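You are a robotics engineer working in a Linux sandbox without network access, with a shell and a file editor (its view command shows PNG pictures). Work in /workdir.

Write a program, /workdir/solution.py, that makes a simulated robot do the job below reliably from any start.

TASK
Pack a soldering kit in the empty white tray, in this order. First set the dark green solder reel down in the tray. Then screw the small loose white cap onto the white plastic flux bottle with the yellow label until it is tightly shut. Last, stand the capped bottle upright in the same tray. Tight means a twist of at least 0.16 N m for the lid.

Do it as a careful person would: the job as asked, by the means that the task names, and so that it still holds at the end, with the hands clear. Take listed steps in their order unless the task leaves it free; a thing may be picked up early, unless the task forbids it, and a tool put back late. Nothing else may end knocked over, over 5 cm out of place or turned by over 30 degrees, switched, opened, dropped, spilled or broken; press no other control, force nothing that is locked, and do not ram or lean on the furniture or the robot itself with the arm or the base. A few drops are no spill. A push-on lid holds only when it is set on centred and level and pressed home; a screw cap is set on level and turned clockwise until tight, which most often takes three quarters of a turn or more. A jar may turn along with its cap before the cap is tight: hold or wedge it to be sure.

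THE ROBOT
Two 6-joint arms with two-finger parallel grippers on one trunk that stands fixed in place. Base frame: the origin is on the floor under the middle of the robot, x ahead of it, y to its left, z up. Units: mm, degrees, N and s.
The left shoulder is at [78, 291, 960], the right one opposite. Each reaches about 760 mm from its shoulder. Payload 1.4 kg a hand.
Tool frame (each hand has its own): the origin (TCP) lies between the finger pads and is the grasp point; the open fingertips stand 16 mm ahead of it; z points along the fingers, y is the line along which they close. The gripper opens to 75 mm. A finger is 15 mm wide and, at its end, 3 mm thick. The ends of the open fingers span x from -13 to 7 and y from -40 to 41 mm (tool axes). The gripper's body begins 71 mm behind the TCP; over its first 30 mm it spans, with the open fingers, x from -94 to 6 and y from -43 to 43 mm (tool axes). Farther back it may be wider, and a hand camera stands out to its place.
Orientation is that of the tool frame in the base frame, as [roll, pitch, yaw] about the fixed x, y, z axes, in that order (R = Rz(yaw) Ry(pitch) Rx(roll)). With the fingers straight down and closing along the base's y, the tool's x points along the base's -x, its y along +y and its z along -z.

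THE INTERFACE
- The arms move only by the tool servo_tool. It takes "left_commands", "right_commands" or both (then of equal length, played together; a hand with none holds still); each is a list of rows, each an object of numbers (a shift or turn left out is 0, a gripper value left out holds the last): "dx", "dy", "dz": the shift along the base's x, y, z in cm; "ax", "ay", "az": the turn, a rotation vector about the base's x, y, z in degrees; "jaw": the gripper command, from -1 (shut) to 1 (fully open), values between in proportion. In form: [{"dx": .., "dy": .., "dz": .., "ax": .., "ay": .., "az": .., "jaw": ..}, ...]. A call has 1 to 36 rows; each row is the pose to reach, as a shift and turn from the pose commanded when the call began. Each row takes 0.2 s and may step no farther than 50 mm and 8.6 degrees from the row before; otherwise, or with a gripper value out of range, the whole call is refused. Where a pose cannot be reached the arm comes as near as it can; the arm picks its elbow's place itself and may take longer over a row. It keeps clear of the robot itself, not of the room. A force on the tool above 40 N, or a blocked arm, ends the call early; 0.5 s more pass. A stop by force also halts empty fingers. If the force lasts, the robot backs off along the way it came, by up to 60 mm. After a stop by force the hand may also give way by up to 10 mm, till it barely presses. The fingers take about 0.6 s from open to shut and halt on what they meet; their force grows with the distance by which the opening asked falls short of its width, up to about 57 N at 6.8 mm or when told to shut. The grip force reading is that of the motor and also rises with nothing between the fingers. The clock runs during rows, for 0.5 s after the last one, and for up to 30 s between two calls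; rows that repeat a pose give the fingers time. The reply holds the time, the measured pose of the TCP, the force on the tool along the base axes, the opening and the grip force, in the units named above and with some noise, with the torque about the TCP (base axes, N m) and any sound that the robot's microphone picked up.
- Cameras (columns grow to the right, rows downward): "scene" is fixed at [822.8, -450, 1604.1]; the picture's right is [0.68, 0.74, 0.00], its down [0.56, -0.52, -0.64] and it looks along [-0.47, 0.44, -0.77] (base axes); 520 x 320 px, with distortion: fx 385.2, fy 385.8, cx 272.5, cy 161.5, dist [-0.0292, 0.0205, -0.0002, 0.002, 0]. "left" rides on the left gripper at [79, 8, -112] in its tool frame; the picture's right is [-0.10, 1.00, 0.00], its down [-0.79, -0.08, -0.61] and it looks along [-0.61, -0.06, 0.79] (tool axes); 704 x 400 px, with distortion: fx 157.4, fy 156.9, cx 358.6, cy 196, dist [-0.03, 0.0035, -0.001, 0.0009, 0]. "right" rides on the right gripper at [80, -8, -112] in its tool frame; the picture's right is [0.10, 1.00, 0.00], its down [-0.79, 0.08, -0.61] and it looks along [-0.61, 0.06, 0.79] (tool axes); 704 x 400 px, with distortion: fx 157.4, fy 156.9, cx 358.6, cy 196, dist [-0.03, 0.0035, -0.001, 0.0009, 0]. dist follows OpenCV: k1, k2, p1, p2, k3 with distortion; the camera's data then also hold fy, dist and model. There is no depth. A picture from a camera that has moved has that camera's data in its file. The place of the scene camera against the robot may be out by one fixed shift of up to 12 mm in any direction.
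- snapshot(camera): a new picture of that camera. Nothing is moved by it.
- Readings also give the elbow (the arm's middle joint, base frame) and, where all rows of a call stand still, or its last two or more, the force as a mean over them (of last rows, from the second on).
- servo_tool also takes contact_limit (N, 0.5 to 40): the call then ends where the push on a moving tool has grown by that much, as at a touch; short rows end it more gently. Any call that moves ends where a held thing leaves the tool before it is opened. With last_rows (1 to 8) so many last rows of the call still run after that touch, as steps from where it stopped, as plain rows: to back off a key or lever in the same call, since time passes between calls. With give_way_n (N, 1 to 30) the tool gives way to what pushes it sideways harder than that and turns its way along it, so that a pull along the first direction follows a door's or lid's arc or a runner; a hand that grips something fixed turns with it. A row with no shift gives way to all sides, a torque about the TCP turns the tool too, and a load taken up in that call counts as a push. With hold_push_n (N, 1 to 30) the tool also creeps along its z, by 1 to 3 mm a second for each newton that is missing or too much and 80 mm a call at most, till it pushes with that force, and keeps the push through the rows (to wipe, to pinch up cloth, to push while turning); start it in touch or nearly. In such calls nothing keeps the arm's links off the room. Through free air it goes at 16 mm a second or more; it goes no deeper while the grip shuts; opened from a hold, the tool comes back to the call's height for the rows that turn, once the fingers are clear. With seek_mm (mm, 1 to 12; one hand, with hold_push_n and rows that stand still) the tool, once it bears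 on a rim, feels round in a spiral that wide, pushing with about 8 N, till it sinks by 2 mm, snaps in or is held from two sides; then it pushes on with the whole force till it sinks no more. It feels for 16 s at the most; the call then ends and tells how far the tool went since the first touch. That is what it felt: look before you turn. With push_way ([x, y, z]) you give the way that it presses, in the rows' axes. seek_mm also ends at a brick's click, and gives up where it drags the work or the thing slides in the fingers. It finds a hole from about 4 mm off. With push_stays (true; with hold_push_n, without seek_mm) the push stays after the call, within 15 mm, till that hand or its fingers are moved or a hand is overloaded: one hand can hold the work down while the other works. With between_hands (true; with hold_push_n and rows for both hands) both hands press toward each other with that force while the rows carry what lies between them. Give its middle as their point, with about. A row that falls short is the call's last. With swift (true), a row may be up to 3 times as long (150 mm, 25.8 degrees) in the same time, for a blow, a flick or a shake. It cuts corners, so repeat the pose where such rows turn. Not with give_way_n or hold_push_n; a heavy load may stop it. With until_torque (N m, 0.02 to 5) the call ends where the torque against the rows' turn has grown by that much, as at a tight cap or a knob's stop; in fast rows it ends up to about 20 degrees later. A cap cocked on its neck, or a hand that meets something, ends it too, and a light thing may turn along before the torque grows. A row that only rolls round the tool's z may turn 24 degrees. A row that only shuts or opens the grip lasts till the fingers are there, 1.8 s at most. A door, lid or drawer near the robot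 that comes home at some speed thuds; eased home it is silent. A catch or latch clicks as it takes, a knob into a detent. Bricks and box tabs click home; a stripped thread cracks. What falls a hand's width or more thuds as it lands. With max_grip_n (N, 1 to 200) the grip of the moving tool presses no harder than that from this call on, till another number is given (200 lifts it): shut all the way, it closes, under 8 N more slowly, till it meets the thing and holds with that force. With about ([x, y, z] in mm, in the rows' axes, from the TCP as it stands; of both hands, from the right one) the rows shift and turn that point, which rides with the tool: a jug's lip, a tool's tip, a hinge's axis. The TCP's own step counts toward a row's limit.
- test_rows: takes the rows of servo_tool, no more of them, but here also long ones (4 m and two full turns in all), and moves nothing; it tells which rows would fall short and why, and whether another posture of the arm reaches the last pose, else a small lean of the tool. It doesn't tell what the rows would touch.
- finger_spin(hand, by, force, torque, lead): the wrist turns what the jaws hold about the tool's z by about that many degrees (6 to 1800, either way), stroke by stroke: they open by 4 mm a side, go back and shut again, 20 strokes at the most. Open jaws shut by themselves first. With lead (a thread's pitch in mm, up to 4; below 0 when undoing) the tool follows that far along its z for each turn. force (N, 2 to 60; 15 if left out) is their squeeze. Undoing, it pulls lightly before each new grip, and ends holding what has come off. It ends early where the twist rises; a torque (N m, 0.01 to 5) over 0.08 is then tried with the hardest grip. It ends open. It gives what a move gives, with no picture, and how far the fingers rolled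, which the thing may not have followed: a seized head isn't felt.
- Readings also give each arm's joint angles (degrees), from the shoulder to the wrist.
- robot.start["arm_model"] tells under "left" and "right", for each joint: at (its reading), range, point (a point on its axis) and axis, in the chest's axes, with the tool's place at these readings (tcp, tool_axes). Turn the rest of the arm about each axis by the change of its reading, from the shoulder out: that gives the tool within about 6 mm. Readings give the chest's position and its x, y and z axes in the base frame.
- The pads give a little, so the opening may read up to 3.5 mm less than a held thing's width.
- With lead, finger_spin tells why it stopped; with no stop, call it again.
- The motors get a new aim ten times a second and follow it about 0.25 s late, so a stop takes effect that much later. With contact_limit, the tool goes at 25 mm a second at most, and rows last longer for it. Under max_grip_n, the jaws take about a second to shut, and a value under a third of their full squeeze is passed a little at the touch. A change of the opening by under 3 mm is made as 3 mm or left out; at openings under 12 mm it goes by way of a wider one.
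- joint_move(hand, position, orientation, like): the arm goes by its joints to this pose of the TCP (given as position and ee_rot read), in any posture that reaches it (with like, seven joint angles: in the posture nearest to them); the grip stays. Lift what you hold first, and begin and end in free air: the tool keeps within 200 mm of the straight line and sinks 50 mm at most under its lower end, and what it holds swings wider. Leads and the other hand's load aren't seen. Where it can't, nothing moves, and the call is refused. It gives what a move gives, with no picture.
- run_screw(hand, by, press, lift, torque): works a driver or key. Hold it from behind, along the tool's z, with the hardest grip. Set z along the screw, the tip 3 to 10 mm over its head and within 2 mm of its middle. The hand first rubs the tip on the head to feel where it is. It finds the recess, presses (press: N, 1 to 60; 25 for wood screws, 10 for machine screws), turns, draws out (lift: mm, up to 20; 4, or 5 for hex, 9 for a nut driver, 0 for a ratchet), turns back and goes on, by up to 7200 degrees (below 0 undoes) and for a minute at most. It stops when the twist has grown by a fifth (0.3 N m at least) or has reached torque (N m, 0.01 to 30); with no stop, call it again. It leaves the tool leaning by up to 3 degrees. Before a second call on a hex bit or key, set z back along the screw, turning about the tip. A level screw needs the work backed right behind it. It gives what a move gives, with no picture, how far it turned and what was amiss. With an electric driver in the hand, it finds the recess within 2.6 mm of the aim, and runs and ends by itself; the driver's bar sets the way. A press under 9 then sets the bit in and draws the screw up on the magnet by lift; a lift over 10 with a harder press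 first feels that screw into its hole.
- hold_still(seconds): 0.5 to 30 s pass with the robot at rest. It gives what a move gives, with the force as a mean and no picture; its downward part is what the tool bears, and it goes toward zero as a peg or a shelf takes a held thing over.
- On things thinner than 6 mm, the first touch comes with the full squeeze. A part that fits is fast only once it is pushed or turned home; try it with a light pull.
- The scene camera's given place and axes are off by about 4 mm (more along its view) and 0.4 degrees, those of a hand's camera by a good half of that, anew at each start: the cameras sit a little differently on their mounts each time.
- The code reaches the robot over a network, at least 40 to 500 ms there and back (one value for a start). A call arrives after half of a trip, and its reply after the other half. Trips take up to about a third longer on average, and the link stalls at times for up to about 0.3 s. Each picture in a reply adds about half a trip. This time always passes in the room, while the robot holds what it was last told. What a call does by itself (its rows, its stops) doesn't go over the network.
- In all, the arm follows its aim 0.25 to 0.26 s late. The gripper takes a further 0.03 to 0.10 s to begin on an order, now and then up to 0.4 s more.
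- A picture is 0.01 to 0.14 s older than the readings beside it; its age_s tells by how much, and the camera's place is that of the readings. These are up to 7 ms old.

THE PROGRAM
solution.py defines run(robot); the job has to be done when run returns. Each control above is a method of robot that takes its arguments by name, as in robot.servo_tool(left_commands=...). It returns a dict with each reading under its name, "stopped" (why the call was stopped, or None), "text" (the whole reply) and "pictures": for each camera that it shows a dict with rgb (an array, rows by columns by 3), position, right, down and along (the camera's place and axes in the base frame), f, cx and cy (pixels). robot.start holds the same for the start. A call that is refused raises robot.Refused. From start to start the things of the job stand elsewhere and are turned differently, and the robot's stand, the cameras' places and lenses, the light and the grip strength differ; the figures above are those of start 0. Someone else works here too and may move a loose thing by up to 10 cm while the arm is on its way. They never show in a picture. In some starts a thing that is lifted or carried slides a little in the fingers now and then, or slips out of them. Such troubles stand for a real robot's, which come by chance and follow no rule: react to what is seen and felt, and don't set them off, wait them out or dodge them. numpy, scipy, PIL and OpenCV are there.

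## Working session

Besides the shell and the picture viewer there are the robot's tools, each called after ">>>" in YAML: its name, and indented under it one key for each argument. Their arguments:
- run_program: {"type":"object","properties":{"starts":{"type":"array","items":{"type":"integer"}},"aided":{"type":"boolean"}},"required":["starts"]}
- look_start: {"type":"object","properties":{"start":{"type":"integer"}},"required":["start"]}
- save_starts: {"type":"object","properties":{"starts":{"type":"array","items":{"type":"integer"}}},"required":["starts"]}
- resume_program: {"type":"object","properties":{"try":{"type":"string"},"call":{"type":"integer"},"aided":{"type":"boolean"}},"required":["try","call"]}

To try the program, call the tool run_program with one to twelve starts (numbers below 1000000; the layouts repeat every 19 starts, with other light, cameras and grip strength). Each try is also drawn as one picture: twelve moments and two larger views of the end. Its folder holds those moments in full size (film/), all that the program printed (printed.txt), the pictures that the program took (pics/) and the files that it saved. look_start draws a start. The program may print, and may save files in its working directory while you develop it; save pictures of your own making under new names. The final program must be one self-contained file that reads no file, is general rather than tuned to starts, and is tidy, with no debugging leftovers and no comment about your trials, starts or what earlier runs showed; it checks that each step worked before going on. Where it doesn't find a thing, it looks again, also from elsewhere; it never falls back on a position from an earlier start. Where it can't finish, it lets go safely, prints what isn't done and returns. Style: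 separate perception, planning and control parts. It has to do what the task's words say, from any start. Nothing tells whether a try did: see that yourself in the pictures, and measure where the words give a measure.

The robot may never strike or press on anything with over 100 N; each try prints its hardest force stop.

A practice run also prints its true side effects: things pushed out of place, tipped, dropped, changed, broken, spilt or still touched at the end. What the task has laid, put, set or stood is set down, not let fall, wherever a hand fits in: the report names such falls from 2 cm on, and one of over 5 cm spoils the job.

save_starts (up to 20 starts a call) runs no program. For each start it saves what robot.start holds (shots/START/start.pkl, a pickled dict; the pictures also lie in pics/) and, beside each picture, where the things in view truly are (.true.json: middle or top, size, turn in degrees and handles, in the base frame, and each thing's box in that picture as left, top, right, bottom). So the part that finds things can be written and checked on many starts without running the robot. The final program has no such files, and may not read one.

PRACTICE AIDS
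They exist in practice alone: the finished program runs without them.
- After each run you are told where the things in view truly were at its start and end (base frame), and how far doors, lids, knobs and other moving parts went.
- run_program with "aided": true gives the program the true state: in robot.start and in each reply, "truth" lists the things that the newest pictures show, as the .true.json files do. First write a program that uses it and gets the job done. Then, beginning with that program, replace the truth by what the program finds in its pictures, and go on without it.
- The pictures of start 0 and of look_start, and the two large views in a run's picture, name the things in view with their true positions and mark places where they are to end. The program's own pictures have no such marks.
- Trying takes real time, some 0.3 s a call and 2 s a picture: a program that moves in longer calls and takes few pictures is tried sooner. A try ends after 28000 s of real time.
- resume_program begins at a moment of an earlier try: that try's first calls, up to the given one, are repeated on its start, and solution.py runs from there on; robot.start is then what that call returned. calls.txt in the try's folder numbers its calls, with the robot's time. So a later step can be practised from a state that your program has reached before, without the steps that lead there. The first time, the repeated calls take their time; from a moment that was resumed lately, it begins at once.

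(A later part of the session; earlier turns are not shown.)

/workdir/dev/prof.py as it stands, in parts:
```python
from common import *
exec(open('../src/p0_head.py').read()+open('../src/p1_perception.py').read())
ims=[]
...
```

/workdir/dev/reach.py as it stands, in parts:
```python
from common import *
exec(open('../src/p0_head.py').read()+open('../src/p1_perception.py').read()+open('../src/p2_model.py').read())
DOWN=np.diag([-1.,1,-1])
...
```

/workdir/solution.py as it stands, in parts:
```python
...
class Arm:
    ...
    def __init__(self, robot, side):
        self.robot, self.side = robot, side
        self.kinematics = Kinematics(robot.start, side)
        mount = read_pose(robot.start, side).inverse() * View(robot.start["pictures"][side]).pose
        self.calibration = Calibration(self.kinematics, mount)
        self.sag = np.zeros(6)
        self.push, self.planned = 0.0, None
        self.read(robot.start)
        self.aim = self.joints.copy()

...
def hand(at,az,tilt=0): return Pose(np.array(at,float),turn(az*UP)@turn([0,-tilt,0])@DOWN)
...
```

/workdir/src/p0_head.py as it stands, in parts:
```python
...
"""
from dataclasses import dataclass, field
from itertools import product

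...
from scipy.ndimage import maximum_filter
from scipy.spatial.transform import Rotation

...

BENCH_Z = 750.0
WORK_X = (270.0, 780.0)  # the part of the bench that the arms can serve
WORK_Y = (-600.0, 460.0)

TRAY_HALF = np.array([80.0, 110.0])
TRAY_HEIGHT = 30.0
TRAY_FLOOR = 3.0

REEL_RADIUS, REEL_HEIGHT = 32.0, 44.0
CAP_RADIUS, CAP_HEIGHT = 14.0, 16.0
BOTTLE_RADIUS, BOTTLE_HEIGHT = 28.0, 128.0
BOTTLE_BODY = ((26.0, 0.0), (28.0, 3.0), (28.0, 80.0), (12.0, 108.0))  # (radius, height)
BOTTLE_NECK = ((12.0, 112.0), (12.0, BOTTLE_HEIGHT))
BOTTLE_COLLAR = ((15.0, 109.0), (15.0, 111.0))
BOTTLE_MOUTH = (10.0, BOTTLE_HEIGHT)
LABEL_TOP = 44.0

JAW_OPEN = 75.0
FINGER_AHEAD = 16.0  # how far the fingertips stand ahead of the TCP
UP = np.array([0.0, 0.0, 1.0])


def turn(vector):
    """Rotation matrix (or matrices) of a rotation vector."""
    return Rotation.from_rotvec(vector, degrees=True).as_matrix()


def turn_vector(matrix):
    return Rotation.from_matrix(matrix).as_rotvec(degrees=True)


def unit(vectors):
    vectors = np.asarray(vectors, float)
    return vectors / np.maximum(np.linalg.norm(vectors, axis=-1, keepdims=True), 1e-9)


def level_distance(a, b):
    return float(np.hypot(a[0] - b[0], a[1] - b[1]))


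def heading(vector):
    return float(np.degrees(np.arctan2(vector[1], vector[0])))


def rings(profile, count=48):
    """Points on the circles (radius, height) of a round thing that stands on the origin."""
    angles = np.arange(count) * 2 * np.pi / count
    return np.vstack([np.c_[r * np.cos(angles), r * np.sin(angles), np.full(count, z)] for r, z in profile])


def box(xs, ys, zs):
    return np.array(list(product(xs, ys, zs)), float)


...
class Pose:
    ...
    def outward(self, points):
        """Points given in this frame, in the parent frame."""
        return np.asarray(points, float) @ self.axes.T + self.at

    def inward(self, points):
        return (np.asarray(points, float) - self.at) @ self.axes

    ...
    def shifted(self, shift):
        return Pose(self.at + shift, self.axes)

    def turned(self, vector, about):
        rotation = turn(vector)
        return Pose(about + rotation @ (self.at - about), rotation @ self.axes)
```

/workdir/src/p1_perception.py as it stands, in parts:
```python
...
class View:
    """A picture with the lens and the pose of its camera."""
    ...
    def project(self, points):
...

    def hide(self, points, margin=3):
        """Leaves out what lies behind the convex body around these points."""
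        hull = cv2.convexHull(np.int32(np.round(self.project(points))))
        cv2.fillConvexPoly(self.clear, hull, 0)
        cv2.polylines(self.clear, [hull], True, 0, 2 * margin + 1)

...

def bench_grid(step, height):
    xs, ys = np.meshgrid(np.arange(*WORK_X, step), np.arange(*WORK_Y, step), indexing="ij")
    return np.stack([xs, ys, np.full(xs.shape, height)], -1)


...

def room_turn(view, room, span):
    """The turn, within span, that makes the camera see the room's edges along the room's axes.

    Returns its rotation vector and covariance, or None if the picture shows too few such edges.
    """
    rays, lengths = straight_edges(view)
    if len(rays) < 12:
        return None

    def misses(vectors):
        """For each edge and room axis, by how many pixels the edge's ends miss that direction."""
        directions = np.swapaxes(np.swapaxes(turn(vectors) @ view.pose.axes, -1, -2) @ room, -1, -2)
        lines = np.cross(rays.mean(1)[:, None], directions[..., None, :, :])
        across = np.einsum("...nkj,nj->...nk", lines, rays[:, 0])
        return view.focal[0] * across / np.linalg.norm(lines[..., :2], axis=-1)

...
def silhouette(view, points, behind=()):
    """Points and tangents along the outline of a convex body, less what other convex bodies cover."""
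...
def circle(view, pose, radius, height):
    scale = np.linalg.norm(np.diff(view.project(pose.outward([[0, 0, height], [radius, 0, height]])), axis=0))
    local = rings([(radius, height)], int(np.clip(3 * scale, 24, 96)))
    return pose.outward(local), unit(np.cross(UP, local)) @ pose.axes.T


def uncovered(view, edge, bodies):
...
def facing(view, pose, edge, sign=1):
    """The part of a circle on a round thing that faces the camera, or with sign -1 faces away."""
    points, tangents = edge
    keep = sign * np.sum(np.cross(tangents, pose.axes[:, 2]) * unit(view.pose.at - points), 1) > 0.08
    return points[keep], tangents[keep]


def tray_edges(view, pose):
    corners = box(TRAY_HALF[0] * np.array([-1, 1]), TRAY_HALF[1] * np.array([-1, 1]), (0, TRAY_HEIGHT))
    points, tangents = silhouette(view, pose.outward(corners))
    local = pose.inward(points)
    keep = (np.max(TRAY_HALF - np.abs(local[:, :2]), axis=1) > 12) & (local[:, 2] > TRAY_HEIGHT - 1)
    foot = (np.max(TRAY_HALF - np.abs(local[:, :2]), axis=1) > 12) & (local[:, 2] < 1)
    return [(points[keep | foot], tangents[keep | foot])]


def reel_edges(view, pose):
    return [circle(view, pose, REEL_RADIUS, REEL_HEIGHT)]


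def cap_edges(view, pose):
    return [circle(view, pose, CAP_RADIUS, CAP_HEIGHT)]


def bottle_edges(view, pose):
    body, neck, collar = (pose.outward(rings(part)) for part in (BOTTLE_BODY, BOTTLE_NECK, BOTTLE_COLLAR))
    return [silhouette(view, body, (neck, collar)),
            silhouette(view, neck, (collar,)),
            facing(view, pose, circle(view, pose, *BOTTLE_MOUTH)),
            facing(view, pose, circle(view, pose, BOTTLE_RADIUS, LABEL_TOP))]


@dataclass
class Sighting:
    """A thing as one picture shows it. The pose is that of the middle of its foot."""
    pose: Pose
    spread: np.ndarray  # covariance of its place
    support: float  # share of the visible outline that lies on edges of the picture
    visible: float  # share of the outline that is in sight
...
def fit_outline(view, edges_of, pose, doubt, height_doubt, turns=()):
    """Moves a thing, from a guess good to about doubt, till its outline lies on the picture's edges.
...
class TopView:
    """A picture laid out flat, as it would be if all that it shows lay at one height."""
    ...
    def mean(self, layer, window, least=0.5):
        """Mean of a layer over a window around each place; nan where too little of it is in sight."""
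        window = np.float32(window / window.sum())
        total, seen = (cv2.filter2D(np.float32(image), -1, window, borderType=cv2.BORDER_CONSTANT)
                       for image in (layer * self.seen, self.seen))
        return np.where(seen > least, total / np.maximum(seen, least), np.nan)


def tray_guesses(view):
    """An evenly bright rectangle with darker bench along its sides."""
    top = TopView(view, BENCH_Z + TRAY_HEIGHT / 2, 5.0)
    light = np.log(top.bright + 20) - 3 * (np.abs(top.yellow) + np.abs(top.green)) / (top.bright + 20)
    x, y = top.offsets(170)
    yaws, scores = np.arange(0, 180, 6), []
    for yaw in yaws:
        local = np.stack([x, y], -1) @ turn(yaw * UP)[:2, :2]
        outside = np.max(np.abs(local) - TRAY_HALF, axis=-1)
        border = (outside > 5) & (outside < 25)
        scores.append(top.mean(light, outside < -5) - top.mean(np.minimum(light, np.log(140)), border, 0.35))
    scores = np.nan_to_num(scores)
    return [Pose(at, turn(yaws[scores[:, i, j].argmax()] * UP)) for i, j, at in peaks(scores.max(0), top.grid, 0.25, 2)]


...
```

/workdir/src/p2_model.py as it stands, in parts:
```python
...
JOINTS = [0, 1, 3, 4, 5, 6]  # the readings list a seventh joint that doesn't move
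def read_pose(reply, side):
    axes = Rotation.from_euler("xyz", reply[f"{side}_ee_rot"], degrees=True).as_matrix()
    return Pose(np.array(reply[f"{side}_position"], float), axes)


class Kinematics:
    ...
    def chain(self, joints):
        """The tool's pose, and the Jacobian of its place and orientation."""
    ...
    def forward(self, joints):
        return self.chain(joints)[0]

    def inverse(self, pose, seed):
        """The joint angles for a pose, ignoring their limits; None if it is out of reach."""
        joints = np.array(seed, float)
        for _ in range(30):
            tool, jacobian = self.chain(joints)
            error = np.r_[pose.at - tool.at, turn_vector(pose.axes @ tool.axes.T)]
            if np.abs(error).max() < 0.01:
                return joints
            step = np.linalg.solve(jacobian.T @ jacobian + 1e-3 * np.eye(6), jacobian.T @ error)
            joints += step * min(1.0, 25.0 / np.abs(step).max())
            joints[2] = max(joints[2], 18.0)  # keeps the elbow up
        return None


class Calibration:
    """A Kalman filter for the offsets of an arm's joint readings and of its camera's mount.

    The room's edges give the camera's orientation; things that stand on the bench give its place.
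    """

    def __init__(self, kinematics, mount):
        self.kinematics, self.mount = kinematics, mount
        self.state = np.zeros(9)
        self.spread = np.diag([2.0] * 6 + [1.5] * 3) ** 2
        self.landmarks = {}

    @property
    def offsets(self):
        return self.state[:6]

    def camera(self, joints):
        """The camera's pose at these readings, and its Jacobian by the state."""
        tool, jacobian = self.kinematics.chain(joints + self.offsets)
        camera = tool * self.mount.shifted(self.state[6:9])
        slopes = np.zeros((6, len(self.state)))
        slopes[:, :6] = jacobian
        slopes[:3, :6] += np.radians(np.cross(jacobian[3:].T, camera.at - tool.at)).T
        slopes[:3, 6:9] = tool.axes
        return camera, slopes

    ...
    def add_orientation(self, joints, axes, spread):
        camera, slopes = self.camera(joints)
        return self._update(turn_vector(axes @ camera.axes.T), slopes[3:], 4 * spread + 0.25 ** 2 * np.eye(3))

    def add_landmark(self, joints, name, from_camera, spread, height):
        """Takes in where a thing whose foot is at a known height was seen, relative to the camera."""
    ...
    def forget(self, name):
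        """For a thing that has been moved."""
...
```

View /workdir/view/a.png

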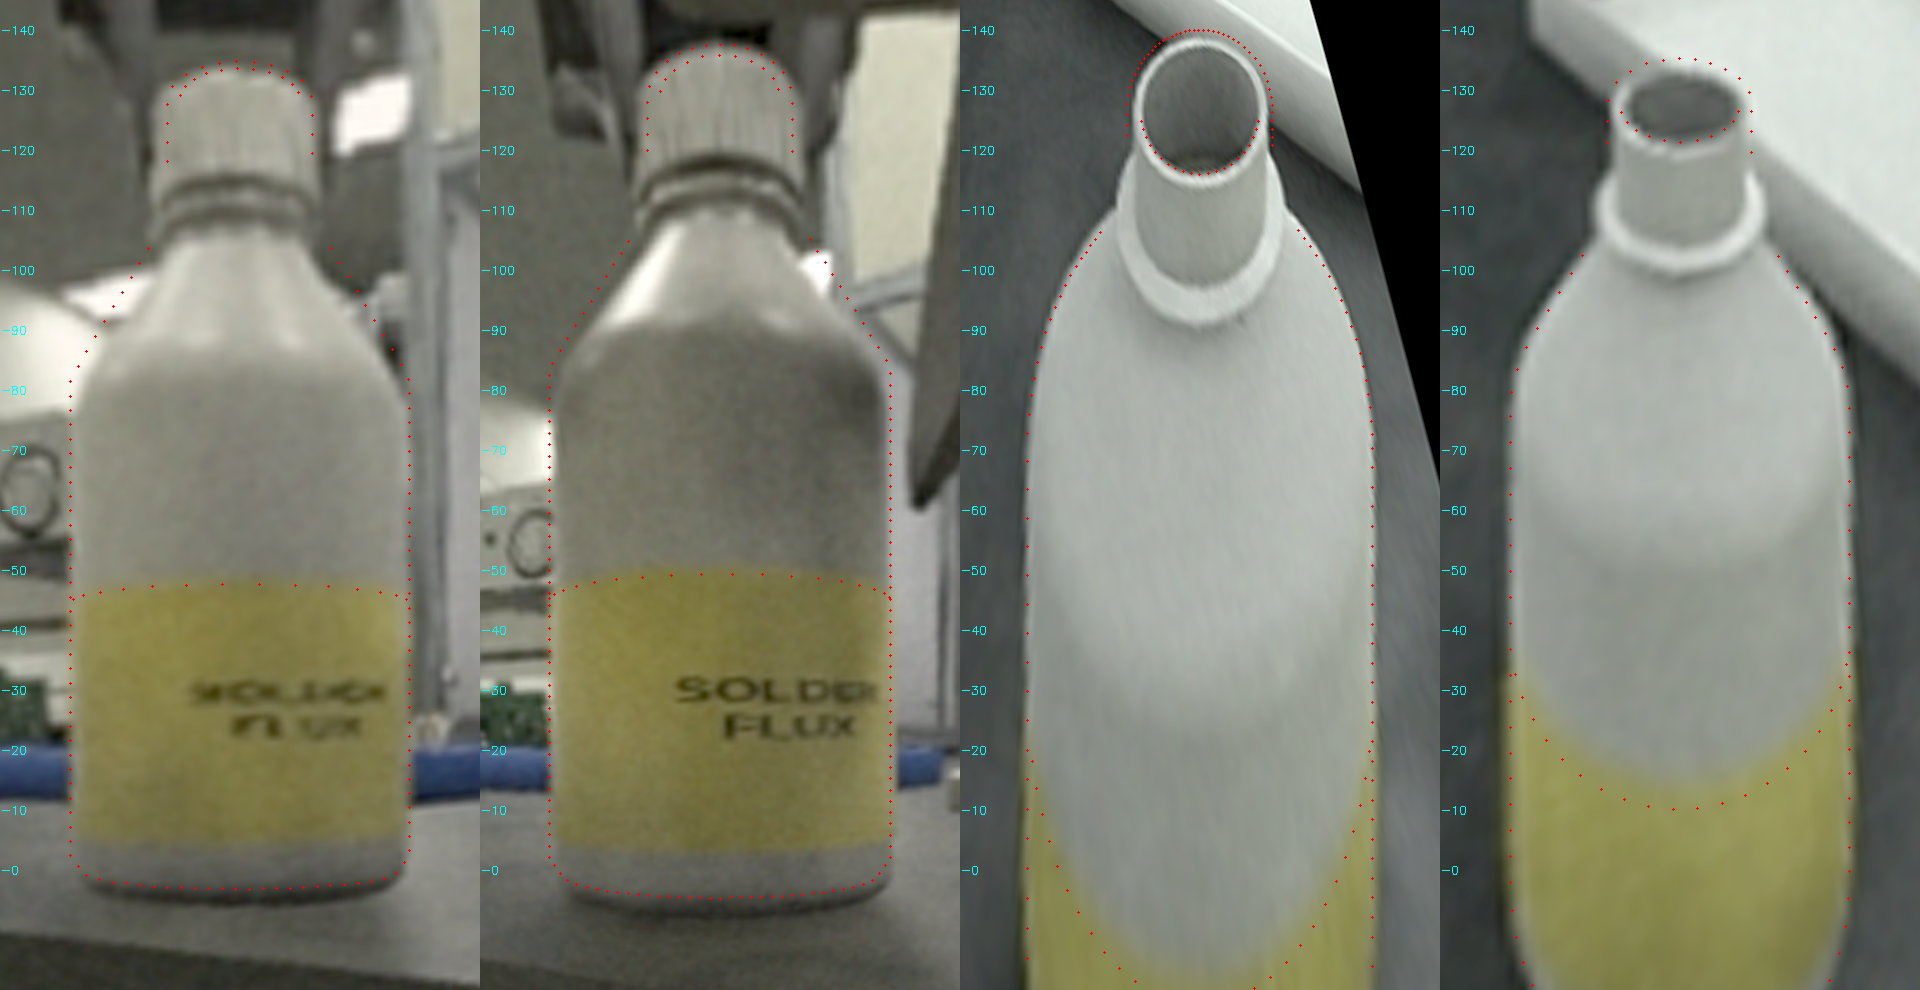

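```bash
cd /workdir; mkdir -p old; cp src/*.py old/; python3 - <<'EOF'
s=open('src/p0_head.py').read()
a=s.index('BENCH_Z = 750.0'); b=s.index('def turn(vector)')
s=s[:a]+'''BENCH_Z = 750.0
WORK_X = (270.0, 780.0)  # the part of the bench that the arms can serve
WORK_Y = (-600.0, 460.0)
EQUIPMENT_X, EQUIPMENT_Z = 620.0, 1000.0  # other equipment stands beyond this x, up to this height

TRAY_HALF = np.array([80.0, 110.0])
TRAY_TAPER = 5.0  # by how much its foot stands in from its rim
TRAY_FLOOR = 3.0

# Round shapes, as (radius, height over the foot).
BOTTLE_BODY = ((26.0, 0.0), (28.0, 3.0), (28.0, 76.0), (25.5, 84.0), (11.0, 106.0))
BOTTLE_COLLAR = ((14.0, 109.0), (14.0, 112.0))
BOTTLE_NECK = ((11.0, 112.0), (11.0, 128.0))
BOTTLE_MOUTH = (9.7, 128.0)
BOTTLE_LABEL = ((28.0, 7.0), (28.0, 46.0))
CAP_SEAT = 117.0  # height of the cap's foot on the bottle, midway along the thread

JAW_OPEN = 75.0
FINGER_AHEAD = 16.0  # how far the fingertips stand ahead of the TCP
UP = np.array([0.0, 0.0, 1.0])


@dataclass(frozen=True)
class Kind:
    """A thing of the kit. Its place is always that of the middle of its foot."""
    name: str
    radius: float
    height: float
    grips: tuple = ()  # (tilt of the hand, height of the TCP over the foot), best first
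    squeeze: float = 60.0


TRAY = Kind("tray", float(np.hypot(*TRAY_HALF)), 30.0)
REEL = Kind("reel", 32.0, 44.0, ((45, 26), (30, 26), (55, 28), (10, 26)))
CAP = Kind("cap", 14.0, 16.0, ((0, 20), (25, 20), (45, 20)), 40.0)
BOTTLE = Kind("bottle", 28.0, 128.0, ((55, 65), (45, 69), (35, 72)))
CAPPED = Kind("capped bottle", 28.0, CAP_SEAT + CAP.height, BOTTLE.grips)


class Setback(Exception):
    """A step has not worked out and has to be begun anew."""


'''+s[b:]
s+='''
def hand_parts(opening):
    """The gripper as convex bodies, by their corners in the tool's frame."""
    parts = [box((-94, 7), (-45, 45), (-60, -101)), box((-74, -14), (-30, 30), (-101, -180))]
    for side in (-1, 1):
        pad = side * opening / 2
        tip = box((-4, 7), (pad, pad + 3 * side), (FINGER_AHEAD,))
        knee = box((-45, 7), (pad, pad + 19 * side), (-32,))
        root = box((-94, 7), (pad, pad + 30 * side), (-52, -68))
        parts += [np.vstack([tip, knee]), np.vstack([knee, root])]
    return parts


def body(kind):
    """Points on the hull of a round thing, in its own frame."""
    if kind in (BOTTLE, CAPPED):
        return rings(BOTTLE_BODY + ((CAP.radius, kind.height),), 16)
    return rings(((kind.radius, 0.0), (kind.radius, kind.height)), 16)


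'''
s=s.replace('from itertools import product','from itertools import combinations, product').replace('from dataclasses import dataclass, field','from copy import copy\nfrom dataclasses import dataclass, field').replace('from scipy.spatial.transform','from scipy.spatial import cKDTree\nfrom scipy.spatial.transform')
s=s.replace("rotation @ self.axes)\n\n\n\ndef","rotation @ self.axes)\n\n\ndef")
open('src/p0_head.py','w').write(s)

s=open('src/p1_perception.py').read()
a=s.index('    def hide(self'); b=s.index('def bench_grid')
s=s[:a]+'''    def without(self, bodies):
        """The same view, less what lies behind the convex bodies around these sets of points."""
        view = copy(self)
        view.clear = self.clear.copy()
        for points in bodies:
            points = points[self.pose.inward(points)[:, 2] > 5.0]
            if len(points) > 2:
                hull = cv2.convexHull(np.int32(np.round(self.project(points))))
                cv2.fillConvexPoly(view.clear, hull, 0)
                cv2.polylines(view.clear, [hull], True, 0, 3)
        return view


'''+s[b:]
a=s.index('def tray_edges'); b=s.index('@dataclass\nclass Sighting')
s=s[:a]+'''def tray_edges(view, pose):
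    rim, foot = (box((-x, x), (-y, y), (z,)) for x, y, z in ((*TRAY_HALF, TRAY.height), (*(TRAY_HALF - TRAY_TAPER), 0)))
    points, tangents = silhouette(view, pose.outward(np.vstack([rim, foot])))
    keep = (np.max(TRAY_HALF - np.abs(pose.inward(points)[:, :2]), axis=1) > 18) & (np.abs(tangents[:, 2]) < 0.1)
    return [(points[keep], tangents[keep])]


def reel_edges(view, pose):
    return [circle(view, pose, REEL.radius, REEL.height)]


def cap_edges(view, pose):
    return [circle(view, pose, CAP.radius, CAP.height)]


def flask_edges(view, pose, top):
    """The bottle's body with its label, under the round shape top."""
    flask, collar, top = (pose.outward(rings(part)) for part in (BOTTLE_BODY, BOTTLE_COLLAR, top))
    label = [uncovered(view, facing(view, pose, circle(view, pose, *edge)), (top, collar)) for edge in BOTTLE_LABEL]
    return [silhouette(view, flask, (top, collar)), silhouette(view, top, (collar,))] + label


def bottle_edges(view, pose):
    return flask_edges(view, pose, BOTTLE_NECK) + [facing(view, pose, circle(view, pose, *BOTTLE_MOUTH))]


def capped_edges(view, pose):
    return flask_edges(view, pose, ((CAP.radius, CAP_SEAT), (CAP.radius, CAPPED.height)))


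'''+s[b:]
for o,n in (('TRAY_HEIGHT','TRAY.height'),('REEL_HEIGHT','REEL.height'),('CAP_HEIGHT','CAP.height'),('BOTTLE_RADIUS','BOTTLE.radius')): s=s.replace(o,n)
s=s.replace("top.grid, 0.25, 2)]","top.grid, 0.2, 5)]")
s+='''

def front_edge(view):
    """The x at which the dark bench begins, seen from its far side; None if that edge doesn't show."""
    top = TopView(view, BENCH_Z, 4.0)
    light = np.where(top.seen > 0, np.log(top.bright + 20), np.nan)[:, np.abs(top.grid[0, :, 1]) < 300]
    falls = np.mean(np.nan_to_num(light[:-4] - light[4:]) > 0.3, axis=1)
    rows = np.nonzero(falls > max(0.25, 0.8 * falls.max()))[0]
    return float(top.grid[rows[:4] + 2, 0, 0].mean()) if len(rows) else None


EDGES = {TRAY: tray_edges, REEL: reel_edges, CAP: cap_edges, BOTTLE: bottle_edges, CAPPED: capped_edges}
GUESSES = {TRAY: tray_guesses, REEL: reel_guesses, CAP: cap_guesses, BOTTLE: bottle_guesses, CAPPED: bottle_guesses}
SUPPORT = {TRAY: 0.7, REEL: 0.7, CAP: 0.9, BOTTLE: 0.55, CAPPED: 0.5}


def sight(view, kind, pose, doubt, height_doubt, turns=()):
    """The thing as the view shows it near a pose; None if it isn't there."""
    sighting = fit_outline(view, EDGES[kind], pose, doubt, height_doubt, [UP] if kind is TRAY else turns)
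    if sighting and sighting.support > SUPPORT[kind] and sighting.visible > 0.35:
        return sighting
    return None


def search(view, kind, height_doubt):
    """All that the view shows of this kind, the clearest first."""
    found = [sight(view, kind, guess, 10.0 if kind is TRAY else 6.0, height_doubt) for guess in GUESSES[kind](view)]
    return sorted((s for s in found if s and s.visible > 0.6), key=lambda s: -s.support * s.visible)


'''
s=s.replace("top.grid, 0.12)]\n\n\n\ndef","top.grid, 0.12)]\n\n\ndef")
open('src/p1_perception.py','w').write(s)

s=open('src/p2_model.py').read()
s=s.replace("""            joints[2] = max(joints[2], 18.0)  # keeps the elbow up
        return None
""","""            joints[2] = max(joints[2], 18.0)  # keeps the elbow up
        return None

    def slack(self, joints):
        \"\"\"How far the joint nearest to its limit is from it.\"\"\"
        return float(np.min([joints - self.limits[0], self.limits[1] - joints]))
""").replace("for _ in range(30):","for _ in range(20):")
s+='''class Tracker:
    """Keeps the places of the things up to date from the three cameras."""

    def __init__(self, robot, arms):
        self.robot, self.arms = robot, arms
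        self.kinds = [TRAY, BOTTLE, REEL, CAP]
        self.places = {}

    def floor(self, at):
        tray = self.places.get(TRAY)
        return BENCH_Z + TRAY_FLOOR * bool(tray and np.all(np.abs(tray.inward(at)[:2]) < TRAY_HALF))

    def note(self, kind, at=None):
        """Records that the robot has stood a thing somewhere, or else that its place is not known."""
        self.places.pop(kind, None)
        if at is not None:
            self.places[kind] = Pose(np.append(at[:2], self.floor(at)))
        for arm in self.arms:
            arm.calibration.forget(kind)

    def view(self, arm=None, picture=None):
        """A new picture from a hand or else from the scene camera, with the camera's true pose."""
        camera = arm.side if arm else "scene"
        view = View(picture or self.robot.snapshot(camera=camera)["pictures"][camera])
        if arm:
            arm.read_camera(view.pose)
            view.pose = arm.calibration.camera(arm.joints)[0]
        view = view.without(each.pose.outward(part) for each in self.arms for part in hand_parts(each.opening))
        found = room_turn(view, min(9.0, 1.0 + 3 * arm.calibration.doubt(arm.joints)[3:].max()) if arm else 1.0)
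        if found:
            axes = turn(found[0]) @ view.pose.axes
            if not arm:
                view.pose = Pose(view.pose.at, axes)
            elif arm.calibration.add_orientation(arm.joints, axes, found[1]):
                view.pose = Pose(arm.calibration.camera(arm.joints)[0].at, axes)
        return view

    def _unobstructed(self, view, kind):
        """The view without the things that may cover this one."""
        others = [(other, place) for other, place in self.places.items() if other not in (kind, TRAY)]
        others += [(arm.load.kind, arm.pose * arm.load.pose) for arm in self.arms if arm.load]
        if kind in self.places and kind is not TRAY:
            depth = level_distance(view.pose.at, self.places[kind].at)
            others = [(other, place) for other, place in others
                      if place.at[2] > BENCH_Z + 10 or level_distance(view.pose.at, place.at) < depth]
        return view.without(place.outward(body(other)) for other, place in others)

    def update(self, view, kind, arm=None):
        """Finds a thing where it was, or else near there. Returns whether the view shows it."""
        doubt = arm.calibration.doubt(arm.joints)[:3] if arm else np.array([6.0, 6.0, 6.0])
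        view, known = self._unobstructed(view, kind), self.places.get(kind)
        sighting = known and sight(view, kind, known, 5 + 1.5 * doubt[:2].max(), 1.5 + doubt[2])
        if not sighting:
            found = [s for s in search(view, kind, 2 + doubt[2]) if not known or level_distance(s.pose.at, known.at) < 140]
            if not found:
                return False
            sighting = found[0]
        at = sighting.pose.at
        floor = BENCH_Z if kind is TRAY else self.floor(at)
        if arm and kind is not TRAY:
            before = arm.calibration.camera(arm.joints)[0].at
            arm.calibration.add_landmark(arm.joints, kind, at - view.pose.at, sighting.spread, floor)
            at = at - view.pose.at + arm.calibration.camera(arm.joints)[0].at
        at = at + sighting.spread[:, 2] / (sighting.spread[2, 2] + 2.0) * (floor - at[2])
        self.places[kind] = Pose(np.append(at[:2], floor), sighting.pose.axes)
        return True

    def look(self, arm=None, picture=None):
        """Takes a picture and learns from it all that it shows. Returns the kinds that were seen."""
        view = self.view(arm, picture)
        held = [each.load.kind for each in self.arms if each.load]
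        seen = [kind for kind in self.kinds if kind not in held and self.update(view, kind, arm)]
        if arm and arm.load:
            sighting = sight(view, arm.load.kind, arm.pose * arm.load.pose, 6.0, 6.0, [arm.pose.axes[:, 1]])
            if sighting:
                camera = Pose(view.pose.at, arm.calibration.camera(arm.joints)[0].axes)
                arm.load.pose = arm.calibration.tool_in_camera().inverse() * view.pose.inverse() * sighting.pose
                seen.append(arm.load.kind)
        return seen


'''
s=s.replace("            before = arm.calibration.camera(arm.joints)[0].at\n","").replace("                camera = Pose(view.pose.at, arm.calibration.camera(arm.joints)[0].axes)\n","")
s=s.replace("arm.calibration.tool_in_camera().inverse() * view.pose.inverse() * sighting.pose","arm.calibration.true_mount * view.pose.inverse() * sighting.pose")
s=s.replace("""    def camera(self, joints):""","""    @property
    def true_mount(self):
        return self.mount.shifted(self.state[6:9])

    def camera(self, joints):""").replace("camera = tool * self.mount.shifted(self.state[6:9])","camera = tool * self.true_mount")
open('src/p2_model.py','w').write(s)
s=open('src/p1_perception.py').read()
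s=s.replace("def room_turn(view, room, span):","def room_turn(view, span):").replace("""sees the room's edges along the room's axes""","x").replace("np.swapaxes(np.swapaxes(turn(vectors) @ view.pose.axes, -1, -2) @ room, -1, -2)","turn(vectors) @ view.pose.axes").replace("see the room's edges along the room's axes","see the room's edges along the base's axes").replace("For each edge and room axis","For each edge and axis")
open('src/p1_perception.py','w').write(s)
EOF
cat > src/p3_planning.py <<'EOF'
# ======================================================================================
# Planning
# ======================================================================================

STROKE = (85.0, -35.0)  # a screwing stroke, as headings of the left hand from its arm's own
LAST_TWIST = (30.0, -30.0)  # the tightening stroke, as headings from that of the holding hand
CAP_HOVER = 20.0  # the cap over the bottle's mouth, when it is lined up
HOLD_LIFT = 30.0  # raised so far, the bottle has room for both hands
HOLD_TILT, HOLD_HEIGHT, HOLD_SHORT, HOLD_RUN = 77.0, 57.0, 4.0, 55.0


@dataclass
class Load:
    """A thing in a hand, with its pose in the tool's frame and the place where it was taken up."""
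    kind: Kind
    pose: Pose
    origin: np.ndarray

    @property
    def tilt(self):
        """The tilt of the hand at which the thing is upright."""
        return float(np.degrees(np.arctan2(-self.pose.axes[0, 2], -self.pose.axes[2, 2])))

    def hand_for(self, at, azimuth):
        """The pose of the hand that holds the thing upright with its foot at a place."""
        pose = hand_pose(at, azimuth, self.tilt)
        return pose.shifted(-pose.axes @ self.pose.at)


def hand_pose(at, azimuth, tilt):
    """Fingers closing level, tilted from straight down toward an azimuth."""
    return Pose(np.array(at, float), turn(azimuth * UP) @ turn([0, -tilt, 0]) @ np.diag([-1.0, 1.0, -1.0]))


def azimuth_of(pose):
    return heading(np.cross(pose.axes[:, 1], UP))


def grip_on(kind, tilt, height, at):
    """A thing as it lies in the hand when gripped so."""
    return Load(kind, hand_pose(height * UP, 0, tilt).inverse(), at)


def between(start, goal, step, turn_step=6.0):
    """Poses along the straight way from start to goal, without start."""
    shift, vector = goal.at - start.at, turn_vector(goal.axes @ start.axes.T)
    count = int(max(1, np.ceil(np.linalg.norm(shift) / step), np.ceil(np.linalg.norm(vector) / turn_step)))
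    return [Pose(start.at + share * shift, turn(share * vector) @ start.axes) for share in np.arange(1, count + 1) / count]


def hand_points(opening, load=None):
    """Points all over the hand, its camera and its load, in the tool's frame."""
    camera = [box((74, 102), (-20, 20), (-107, -135)), np.array([[-14, 0, -120], [74, 0, -120]])]
    wrist = [box((-140, -14), (-30, 30), (-136, -200))]
    shares = np.linspace(0, 1, 6)[:, None]
    points = [a + shares * (b - a) for part in hand_parts(opening) + camera + wrist for a, b in combinations(part, 2)]
    return np.unique(np.vstack(points + ([load.pose.outward(body(load.kind))] if load else [])), axis=0)


class Obstacles:
    """What a hand has to keep clear of: the things on the bench, and the other hand."""

    def __init__(self, places, leave_out=(), other_arm=None):
        self.places = {kind: place for kind, place in places.items() if kind not in leave_out}
        self.hand = other_arm and cKDTree(other_arm.pose.outward(hand_points(other_arm.opening, other_arm.load)))

    def gap(self, points):
        gaps = [100.0]
        for kind, place in self.places.items():
            local = place.inward(points)
            if kind is TRAY:
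                beside = np.abs(np.max(np.abs(local[:, :2]) - TRAY_HALF, axis=1) + TRAY_TAPER / 2) - TRAY_TAPER / 2
            else:
                narrow = kind in (BOTTLE, CAPPED) and local[:, 2] > BOTTLE_BODY[-1][1]
                beside = np.hypot(local[:, 0], local[:, 1]) - np.where(narrow, CAP.radius, kind.radius)
            gaps.append(np.maximum(beside, local[:, 2] - kind.height).min())
        if self.hand:
            gaps.append(self.hand.query(points, distance_upper_bound=60.0)[0].min() - 5.0)
        return float(min(gaps))

    def room(self, points):
        """Like gap, but also to the bench and to the equipment at its back."""
        equipment = np.maximum(EQUIPMENT_X - points[:, 0], points[:, 2] - EQUIPMENT_Z)
        return min(self.gap(points), points[:, 2].min() - BENCH_Z, equipment.min())


def route(arm, goal, obstacles):
    """True joint angles along a way to a pose that keeps clear of everything."""
    kinematics, points = arm.kinematics, hand_points(arm.opening, arm.load)
    start, end = arm.true_joints, arm.solve(goal)
    if end is None:
        raise Setback(f"the {arm.side} hand can't reach its goal")
    ends = [(pose.at, obstacles.room(pose.outward(points))) for pose in (arm.pose, goal)]

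    def clear(joints):
        pose = kinematics.forward(joints)
        need = min(25.0, *(room + 0.2 * np.linalg.norm(pose.at - at) for at, room in ends)) - 3.0
        return obstacles.room(pose.outward(points)) > need

    detours = np.random.default_rng(0).normal([0, -12, 0, 0, 0, 0], [8, 10, 14, 14, 5, 10], (150, 6))
    detours = detours[np.argsort(np.linalg.norm(detours * [1, 1, 0.7, 0.4, 0.3, 0.2], axis=1))]
    low, high = kinematics.limits + arm.calibration.offsets + [[4.0], [-4.0]]
    ways = ([np.clip(joints + detour, low, high) for joints in stations]
            for detour in detours for stations in ([(start + end) / 2], [start], [end], [start, end]))
    for vias in chain([[]], ways):
        corners = [start, *vias, end]
        path = [joints for a, b in zip(corners, corners[1:])
                for joints in np.linspace(a, b, 2 + int(np.abs((b - a) / [3, 3, 3, 5, 5, 5]).max()))[1:]]
        if all(clear(joints) for joints in path):
            return path
    raise Setback(f"no clear way for the {arm.side} hand")


def hover_rise(load):
    """How far over its grip the hand has its fingertips clear of the thing's top."""
    return load.kind.height + 14.0 + FINGER_AHEAD - (load.hand_for(np.zeros(3), 0.0).at[2])


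def grip_azimuth(arm, load, at, obstacles, slack=2.5):
    """The best heading of the hand for taking a thing at a place or leaving it there; None if there is none."""
    options, points = [], hand_points(JAW_OPEN if load.kind is not CAP else 50.0)
    for swing in (0, 20, -20, 40, -40, 60, -60, 80, -80, 100, -100):
        pose = load.hand_for(at, arm.heading_to(at) + swing)
        gap = obstacles.gap(pose.outward(points))
        if gap > 7.0:
            options.append((abs(swing) / 5 - min(gap, 25.0), swing, pose))
    for _, swing, pose in sorted(options, key=lambda option: option[0]):
        if all(arm.reaches(pose.shifted(rise * UP), slack) for rise in (0.0, hover_rise(load))):
            return arm.heading_to(at) + swing
    return None


def plan_transfer(arms, kind, spots, places):
    """The arm and the grip with which a thing can be taken to one of the spots; None if there is none."""
    at, obstacles = places[kind].at, Obstacles(places, [kind])
    for arm in sorted(arms, key=lambda each: level_distance(each.kinematics.base, at)):
        for tilt, height in kind.grips:
            load = grip_on(kind, tilt, height, at)
            azimuth = grip_azimuth(arm, load, at, obstacles)
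            if azimuth is not None and any(grip_azimuth(arm, load, spot, obstacles, 4.0) is not None for spot in spots):
                return arm, load, azimuth
    return None


def carry_height(arm, goal, obstacles):
    """The lowest rise over its goal at which a load gets there upright and clear of everything."""
    points = hand_points(arm.opening, arm.load)
    for rise in (20.0, 45.0, 65.0, 150.0):
        end = goal.shifted(rise * UP)
        path = between(arm.pose.shifted((end.at[2] - arm.pose.at[2]) * UP), end, 15.0)
        gaps = [obstacles.gap(pose.outward(points)) for pose in path]
        if min(gaps) > 10.0 and all(arm.reaches(pose, 1.0) for pose in path[::4]):
            return rise
    raise Setback(f"no clear way for the {arm.load.kind.name}")


def tray_spots(kind, places):
    """Places for a thing in the tray, best first. The reel leaves the half on the bottle's side free."""
    tray = places[TRAY]
    if kind is REEL:
        spots = tray.outward([[x, y, TRAY_FLOOR] for x in (0, -15, 15) for y in (-48, 48)])
        return sorted(spots[:2], key=lambda spot: spot[1]) + list(spots[2:])
    spots = tray.outward(box(np.linspace(-30, 30, 5), np.linspace(-60, 60, 13), (TRAY_FLOOR,)))
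    obstacles = Obstacles(places, [kind])
    gaps = np.array([obstacles.gap(spot + body(kind)) for spot in spots])
    return [spots[k] for k in np.argsort(-gaps)[:6] if gaps[k] > 8.0]


def bench_spots(kind, near, places, edge):
    """Free places on the bench for a thing, those nearest to a point first."""
    spots = box(np.arange(edge + 50.0, EQUIPMENT_X - 60.0, 10.0), np.arange(-400.0, 401.0, 10.0), (BENCH_Z,))
    free = np.ones(len(spots), bool)
    for other, place in places.items():
        if other is TRAY:
            free &= np.max(np.abs(place.inward(spots)[:, :2]) - TRAY_HALF, axis=1) > kind.radius + 25.0
        elif other is not kind:
            free &= np.linalg.norm(spots - place.at, axis=1) > kind.radius + other.radius + 45.0
    return sorted(spots[free], key=lambda spot: level_distance(spot, near))


def hold_pose(bottle, azimuth, back=0.0):
    """The holding hand at the body of a bottle whose foot is at a place, or drawn back from there."""
    return hand_pose(bottle + HOLD_HEIGHT * UP - (HOLD_SHORT + back) * turn(azimuth * UP)[:, 0], azimuth, HOLD_TILT)


def plan_capping(left, right, at, places, slack):
    """The heading of the holding hand, if a bottle that stands at a place can be capped there; else None."""
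    cap, own = grip_on(CAP, *CAP.grips[0], at), left.heading_to(at)
    screwing = [(CAP_SEAT, own + swing) for swing in (*STROKE, 0.0)] + [(BOTTLE.height + CAP_HOVER, own + STROKE[0])]
    if not all(left.reaches(cap.hand_for(at + height * UP, azimuth), slack) for height, azimuth in screwing):
        return None
    obstacles, points = Obstacles(places, [BOTTLE, CAPPED, CAP]), hand_points(JAW_OPEN)
    raised = at + HOLD_LIFT * UP
    for swing in (0, -12, 12, -24, -36, -48):
        azimuth = right.heading_to(at) + swing
        holding = [hold_pose(raised, azimuth, back) for back in (0.0, HOLD_RUN / 2, HOLD_RUN)]
        twisting = [cap.hand_for(raised + CAP_SEAT * UP, azimuth + twist) for twist in LAST_TWIST]
        if (all(obstacles.gap(pose.outward(points)) > 8.0 + 2 * slack and right.reaches(pose, slack) for pose in holding)
                and all(left.reaches(pose, slack) for pose in twisting)):
            return azimuth
    return None


EOF
sed -i 's/from itertools import combinations, product/from itertools import chain, combinations, product/' src/p0_head.py
cat > src/p4_control.py <<'EOF'
# ======================================================================================
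# Control
# ======================================================================================

STICTION = np.array([0.15, 0.75, 0.45, 0.25, 0.25, 0.25])  # by how much each joint trails its command
STIFFNESS = np.array([80.0, 80.0, 80.0, 10.0, 10.0, 10.0])  # N m per radian
ROWS_PER_CALL = 36


class Arm:
    """Moves one hand by true poses: makes up for the joints' offsets, sag and stiction."""

    def __init__(self, robot, side):
        self.robot, self.side = robot, side
        self.kinematics = Kinematics(robot.start, side)
        mount = read_pose(robot.start, side).inverse() * View(robot.start["pictures"][side]).pose
        self.calibration = Calibration(self.kinematics, mount)
        self.sag = np.zeros(6)
        self.push, self.planned = 0.0, None
        self.load = None
        self.read(robot.start)
        self.aim = self.joints.copy()

    def read(self, reply):
        self.joints = np.array(reply[f"{self.side}_joint angles"], float)[JOINTS]
        self._refine(read_pose(reply, self.side))
        self.opening = reply[f"{self.side}_grip_width"]
        self.twist = reply[f"{self.side}_moment"][2]
        self.reply = reply

    def read_camera(self, camera):
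        self._refine(camera * self.calibration.mount.inverse())

    def _refine(self, tool):
        """Takes the joint angles from a reading of the tool's pose, which is the finer one."""
        joints = self.kinematics.inverse(tool, self.joints)
        if joints is not None and np.abs(joints - self.joints).max() < 2.0:
            self.joints = joints

    @property
    def true_joints(self):
        return self.joints + self.calibration.offsets

    @property
    def pose(self):
        return self.kinematics.forward(self.true_joints)

    def heading_to(self, at):
        return heading(at - self.kinematics.base)

    def solve(self, pose):
        return self.kinematics.inverse(pose, [self.heading_to(pose.at), 40.0, 85.0, 30.0, 90.0, 0.0])

    def reaches(self, pose, slack):
        joints = self.solve(pose)
        return joints is not None and self.kinematics.slack(joints - self.calibration.offsets) > slack

    def _send(self, aims, opening=None, **options):
        origin, rows = self.kinematics.forward(self.aim), []
        for aim in aims:
            pose = self.kinematics.forward(aim)
            values = np.r_[(pose.at - origin.at) / 10, turn_vector(pose.axes @ origin.axes.T)]
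            rows.append(dict(zip(("dx", "dy", "dz", "ax", "ay", "az"), np.round(values, 4).tolist())))
            if opening is not None:
                rows[-1]["jaw"] = 2 * opening / JAW_OPEN - 1
        self.read(self.robot.servo_tool(**{f"{self.side}_commands": rows}, **options))
        self.aim = aims[-1]
        if self.reply["stopped"] or "out of reach" in self.reply["text"]:
            self.aim, self.push = self.joints + self.sag, 0.0
            raise Setback(f"the {self.side} arm was stopped: {self.reply['stopped'] or 'out of reach'}")

    def run(self, path, push=0.0):
        """Runs through true joint angles, one set to a row, while the downward push goes over to the given one."""
        joints, lead = self.joints, np.clip(self.aim - self.sag - self.joints, -STICTION, STICTION)
        if self.push:
            joints, lead = self.planned
        aims, last = [], self.aim
        for true_joints, force in zip(path, np.linspace(self.push, push, len(path) + 1)[1:]):
            following = true_joints - self.calibration.offsets
            lead = np.clip(lead + 12 * STICTION * (following - joints), -STICTION, STICTION)
            joints = following
            torques = -force * np.degrees(self.kinematics.chain(true_joints)[1][2]) / 1000
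            aim = np.clip(joints + self.sag + lead + np.degrees(torques / STIFFNESS), *self.kinematics.limits)
            rows = len(between(self.kinematics.forward(last), self.kinematics.forward(aim), 42.0, 7.5))
            aims += list(np.linspace(last, aim, rows + 1)[1:])
            last = aim
        self.push, self.planned = push, (joints, lead)
        for first in range(0, len(aims), ROWS_PER_CALL):
            self._send(aims[first:first + ROWS_PER_CALL])
        if self.load and self.opening < self.load_width - 6.0:
            raise Setback(f"the {self.load.kind.name} has slipped out of the {self.side} hand")

    def follow(self, poses, push=0.0):
        path = [self.true_joints]
        for pose in poses:
            path.append(self.kinematics.inverse(pose, path[-1]))
            if path[-1] is None:
                raise Setback(f"the {self.side} hand can't reach its goal")
        self.run(path[1:], push)

    def move(self, goal, step=20.0):
        self.follow(between(self.pose, goal, step))

    def settle(self, goal, tolerance=1.2, step=20.0):
        """Moves to a pose in free air and corrects till it is within tolerance."""
        for _ in range(5):
            miss = max(np.linalg.norm(goal.at - self.pose.at), 2 * np.linalg.norm(turn_vector(goal.axes @ self.pose.axes.T)))
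            if miss < tolerance:
                return
            self.move(goal, step)
            trail = self.aim - self.joints - self.sag
            self.sag += 0.7 * (trail - np.clip(trail, -STICTION, STICTION))
        if np.linalg.norm(goal.at - self.pose.at) > 4.0 + tolerance:
            raise Setback(f"something is in the way of the {self.side} hand")

    def open(self, opening=JAW_OPEN):
        self.load = None
        self._send([self.aim] * 3, opening)

    def close_on(self, kind):
        """Grips, and checks that what is between the fingers is as wide as a thing of this kind."""
        self._send([self.aim] * 3, 0.0, max_grip_n=kind.squeeze)
        self.load_width = self.opening
        if not -5.0 < self.opening - 2 * kind.radius < 3.0:
            raise Setback(f"the {self.side} hand has missed the {kind.name}")


EOF
cat > src/p5_task.py <<'EOF'
# ======================================================================================
# The task
# ======================================================================================

ATTEMPTS = 6
CAP_OPENING = 44.0  # the fingers around the cap
SCREW_PUSH = 10.0  # presses the cap into the thread and keeps the bottle from turning along
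TIGHT = 0.3  # N m that both hands have to feel; well over the 0.16 asked for, as the readings are rough


class Packer:
    def __init__(self, robot):
        self.robot = robot
        self.arms = self.left, self.right = Arm(robot, "left"), Arm(robot, "right")
        self.tracker = Tracker(robot, self.arms)
        self.places = self.tracker.places
        self.edge = None

    # ---- Getting about and looking ---------------------------------------------------

    def other(self, arm):
        return self.right if arm is self.left else self.left

    def travel(self, arm, goal):
        arm.run(route(arm, goal, Obstacles(self.places, other_arm=self.other(arm))))

    def lookouts(self, arm):
        """Poses from which a hand overlooks its half of the bench. It waits at the last one."""
        side = 1 if arm is self.left else -1
        return [hand_pose([x, side * y, z], side * azimuth, tilt)
                for x, y, z, azimuth, tilt in ((400, 200, 970, -5, 35), (350, 350, 960, -40, 10), (270, 380, 1000, 0, 0))]

    def park(self, arm):
        if level_distance(arm.pose.at, self.lookouts(arm)[-1].at) > 30.0:
            self.travel(arm, self.lookouts(arm)[-1])

    def survey(self):
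        """Finds the things, and lets both arms learn their joints' offsets on the way."""
        pictures = self.robot.start["pictures"]
        self.edge = front_edge(self.tracker.view(None, pictures["scene"]))
        self.tracker.look(None, pictures["scene"])
        for arm in self.arms:
            self.tracker.look(arm, pictures[arm.side])
        for arm in self.arms:
            for pose in self.lookouts(arm):
                self.travel(arm, pose)
                self.tracker.look(arm)

    def find(self, *kinds):
        """Looks from more and more places till the places of these things are known."""
        lookouts = [(None, None)] + [(arm, pose) for arm in self.arms for pose in self.lookouts(arm)]
        for arm, pose in lookouts:
            if all(kind in self.places for kind in kinds):
                break
            if arm:
                self.travel(arm, pose)
            self.tracker.look(arm)
        for kind in kinds:
            if kind not in self.places:
                raise Setback(f"the {kind.name} is nowhere to be seen")

    def locate(self, arm, kind):
        """A thing's place as the hand's camera sees it now."""
        if kind not in self.tracker.look(arm):
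            self.tracker.note(kind)
            raise Setback(f"the {kind.name} is no longer where it was")
        return self.places[kind].at

    # ---- Taking and leaving things ---------------------------------------------------

    def take(self, kind, plan):
        """Grips a thing where it stands. plan gives the arm, the grip and the heading for it."""
        for _ in range(4):
            choice = plan()
            if choice is None:
                raise Setback(f"no hand can get at the {kind.name}")
            arm, load, azimuth = choice
            self.park(self.other(arm))
            arm.open(CAP_OPENING if kind is CAP else JAW_OPEN)
            rise = hover_rise(load)
            self.travel(arm, load.hand_for(load.origin + rise * UP, azimuth))
            at = self.locate(arm, kind)
            if level_distance(at, load.origin) < 15.0:
                break
        else:
            raise Setback(f"the {kind.name} keeps moving")
        for rise in (rise - 8.0, 0.0):
            arm.settle(load.hand_for(at + rise * UP, azimuth), step=12.0)
            aimed, at = at, self.locate(arm, kind)
            if level_distance(at, aimed) > 6.0:
                raise Setback(f"the {kind.name} is no longer where it was")
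        arm.settle(load.hand_for(at, azimuth), 2.0)
        arm.close_on(kind)
        arm.load = Load(kind, arm.pose.inverse() * Pose(at), at)
        arm.load.pose.at[1] = 0.0
        self.tracker.note(kind)
        return arm

    def leave(self, arm, spots):
        """Carries the load to the first place that suits among those that spots gives, and sets it down."""
        kind, at = arm.load.kind, None
        unloaded = arm.sag.copy()
        arm.settle(arm.pose.shifted(15.0 * UP), 4.0, 6.0)
        for _ in range(4):
            self.tracker.look(arm)
            obstacles = Obstacles(self.places, other_arm=self.other(arm))
            options = ((spot, grip_azimuth(arm, arm.load, spot, obstacles)) for spot in spots())
            previous, (at, azimuth) = at, next((option for option in options if option[1] is not None), (None, None))
            if at is None:
                raise Setback(f"there is no place for the {kind.name}")
            if previous is not None and level_distance(at, previous) < 12.0:
                break
            goal = arm.load.hand_for(at, azimuth)
            end = goal.shifted(carry_height(arm, goal, obstacles) * UP)
            arm.settle(arm.pose.shifted((end.at[2] - arm.pose.at[2]) * UP), 4.0, 12.0)
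            arm.move(end, 15.0)
        else:
            raise Setback(f"the place for the {kind.name} keeps moving")
        arm.settle(arm.load.hand_for(at + 12.0 * UP, azimuth), 2.0, 10.0)
        self.tracker.look(arm)
        self.set_down(arm, at, azimuth, unloaded)

    def set_down(self, arm, at, azimuth, unloaded):
        load = arm.load
        arm.move(load.hand_for(at, azimuth), 3.0)
        arm.sag = unloaded
        arm.follow([load.hand_for(at, azimuth)] * 3, 2.0)
        arm.follow([arm.pose] * 2)
        self.let_go(arm)

    def let_go(self, arm):
        load = arm.load
        self.tracker.note(load.kind, arm.pose.outward(load.pose.at))
        by_cap = arm.opening < CAP_OPENING
        arm.open(CAP_OPENING if by_cap else JAW_OPEN)
        arm.move(arm.pose.shifted(hover_rise(load) * UP), 12.0)

    def transfer(self, kind, spots):
        arm = self.take(kind, lambda: plan_transfer(self.arms, kind, spots(), self.places))
        self.leave(arm, spots)
        self.locate(arm, kind)

    def pack(self, kind):
        """Stands a thing in the tray."""
        self.find(kind, TRAY)
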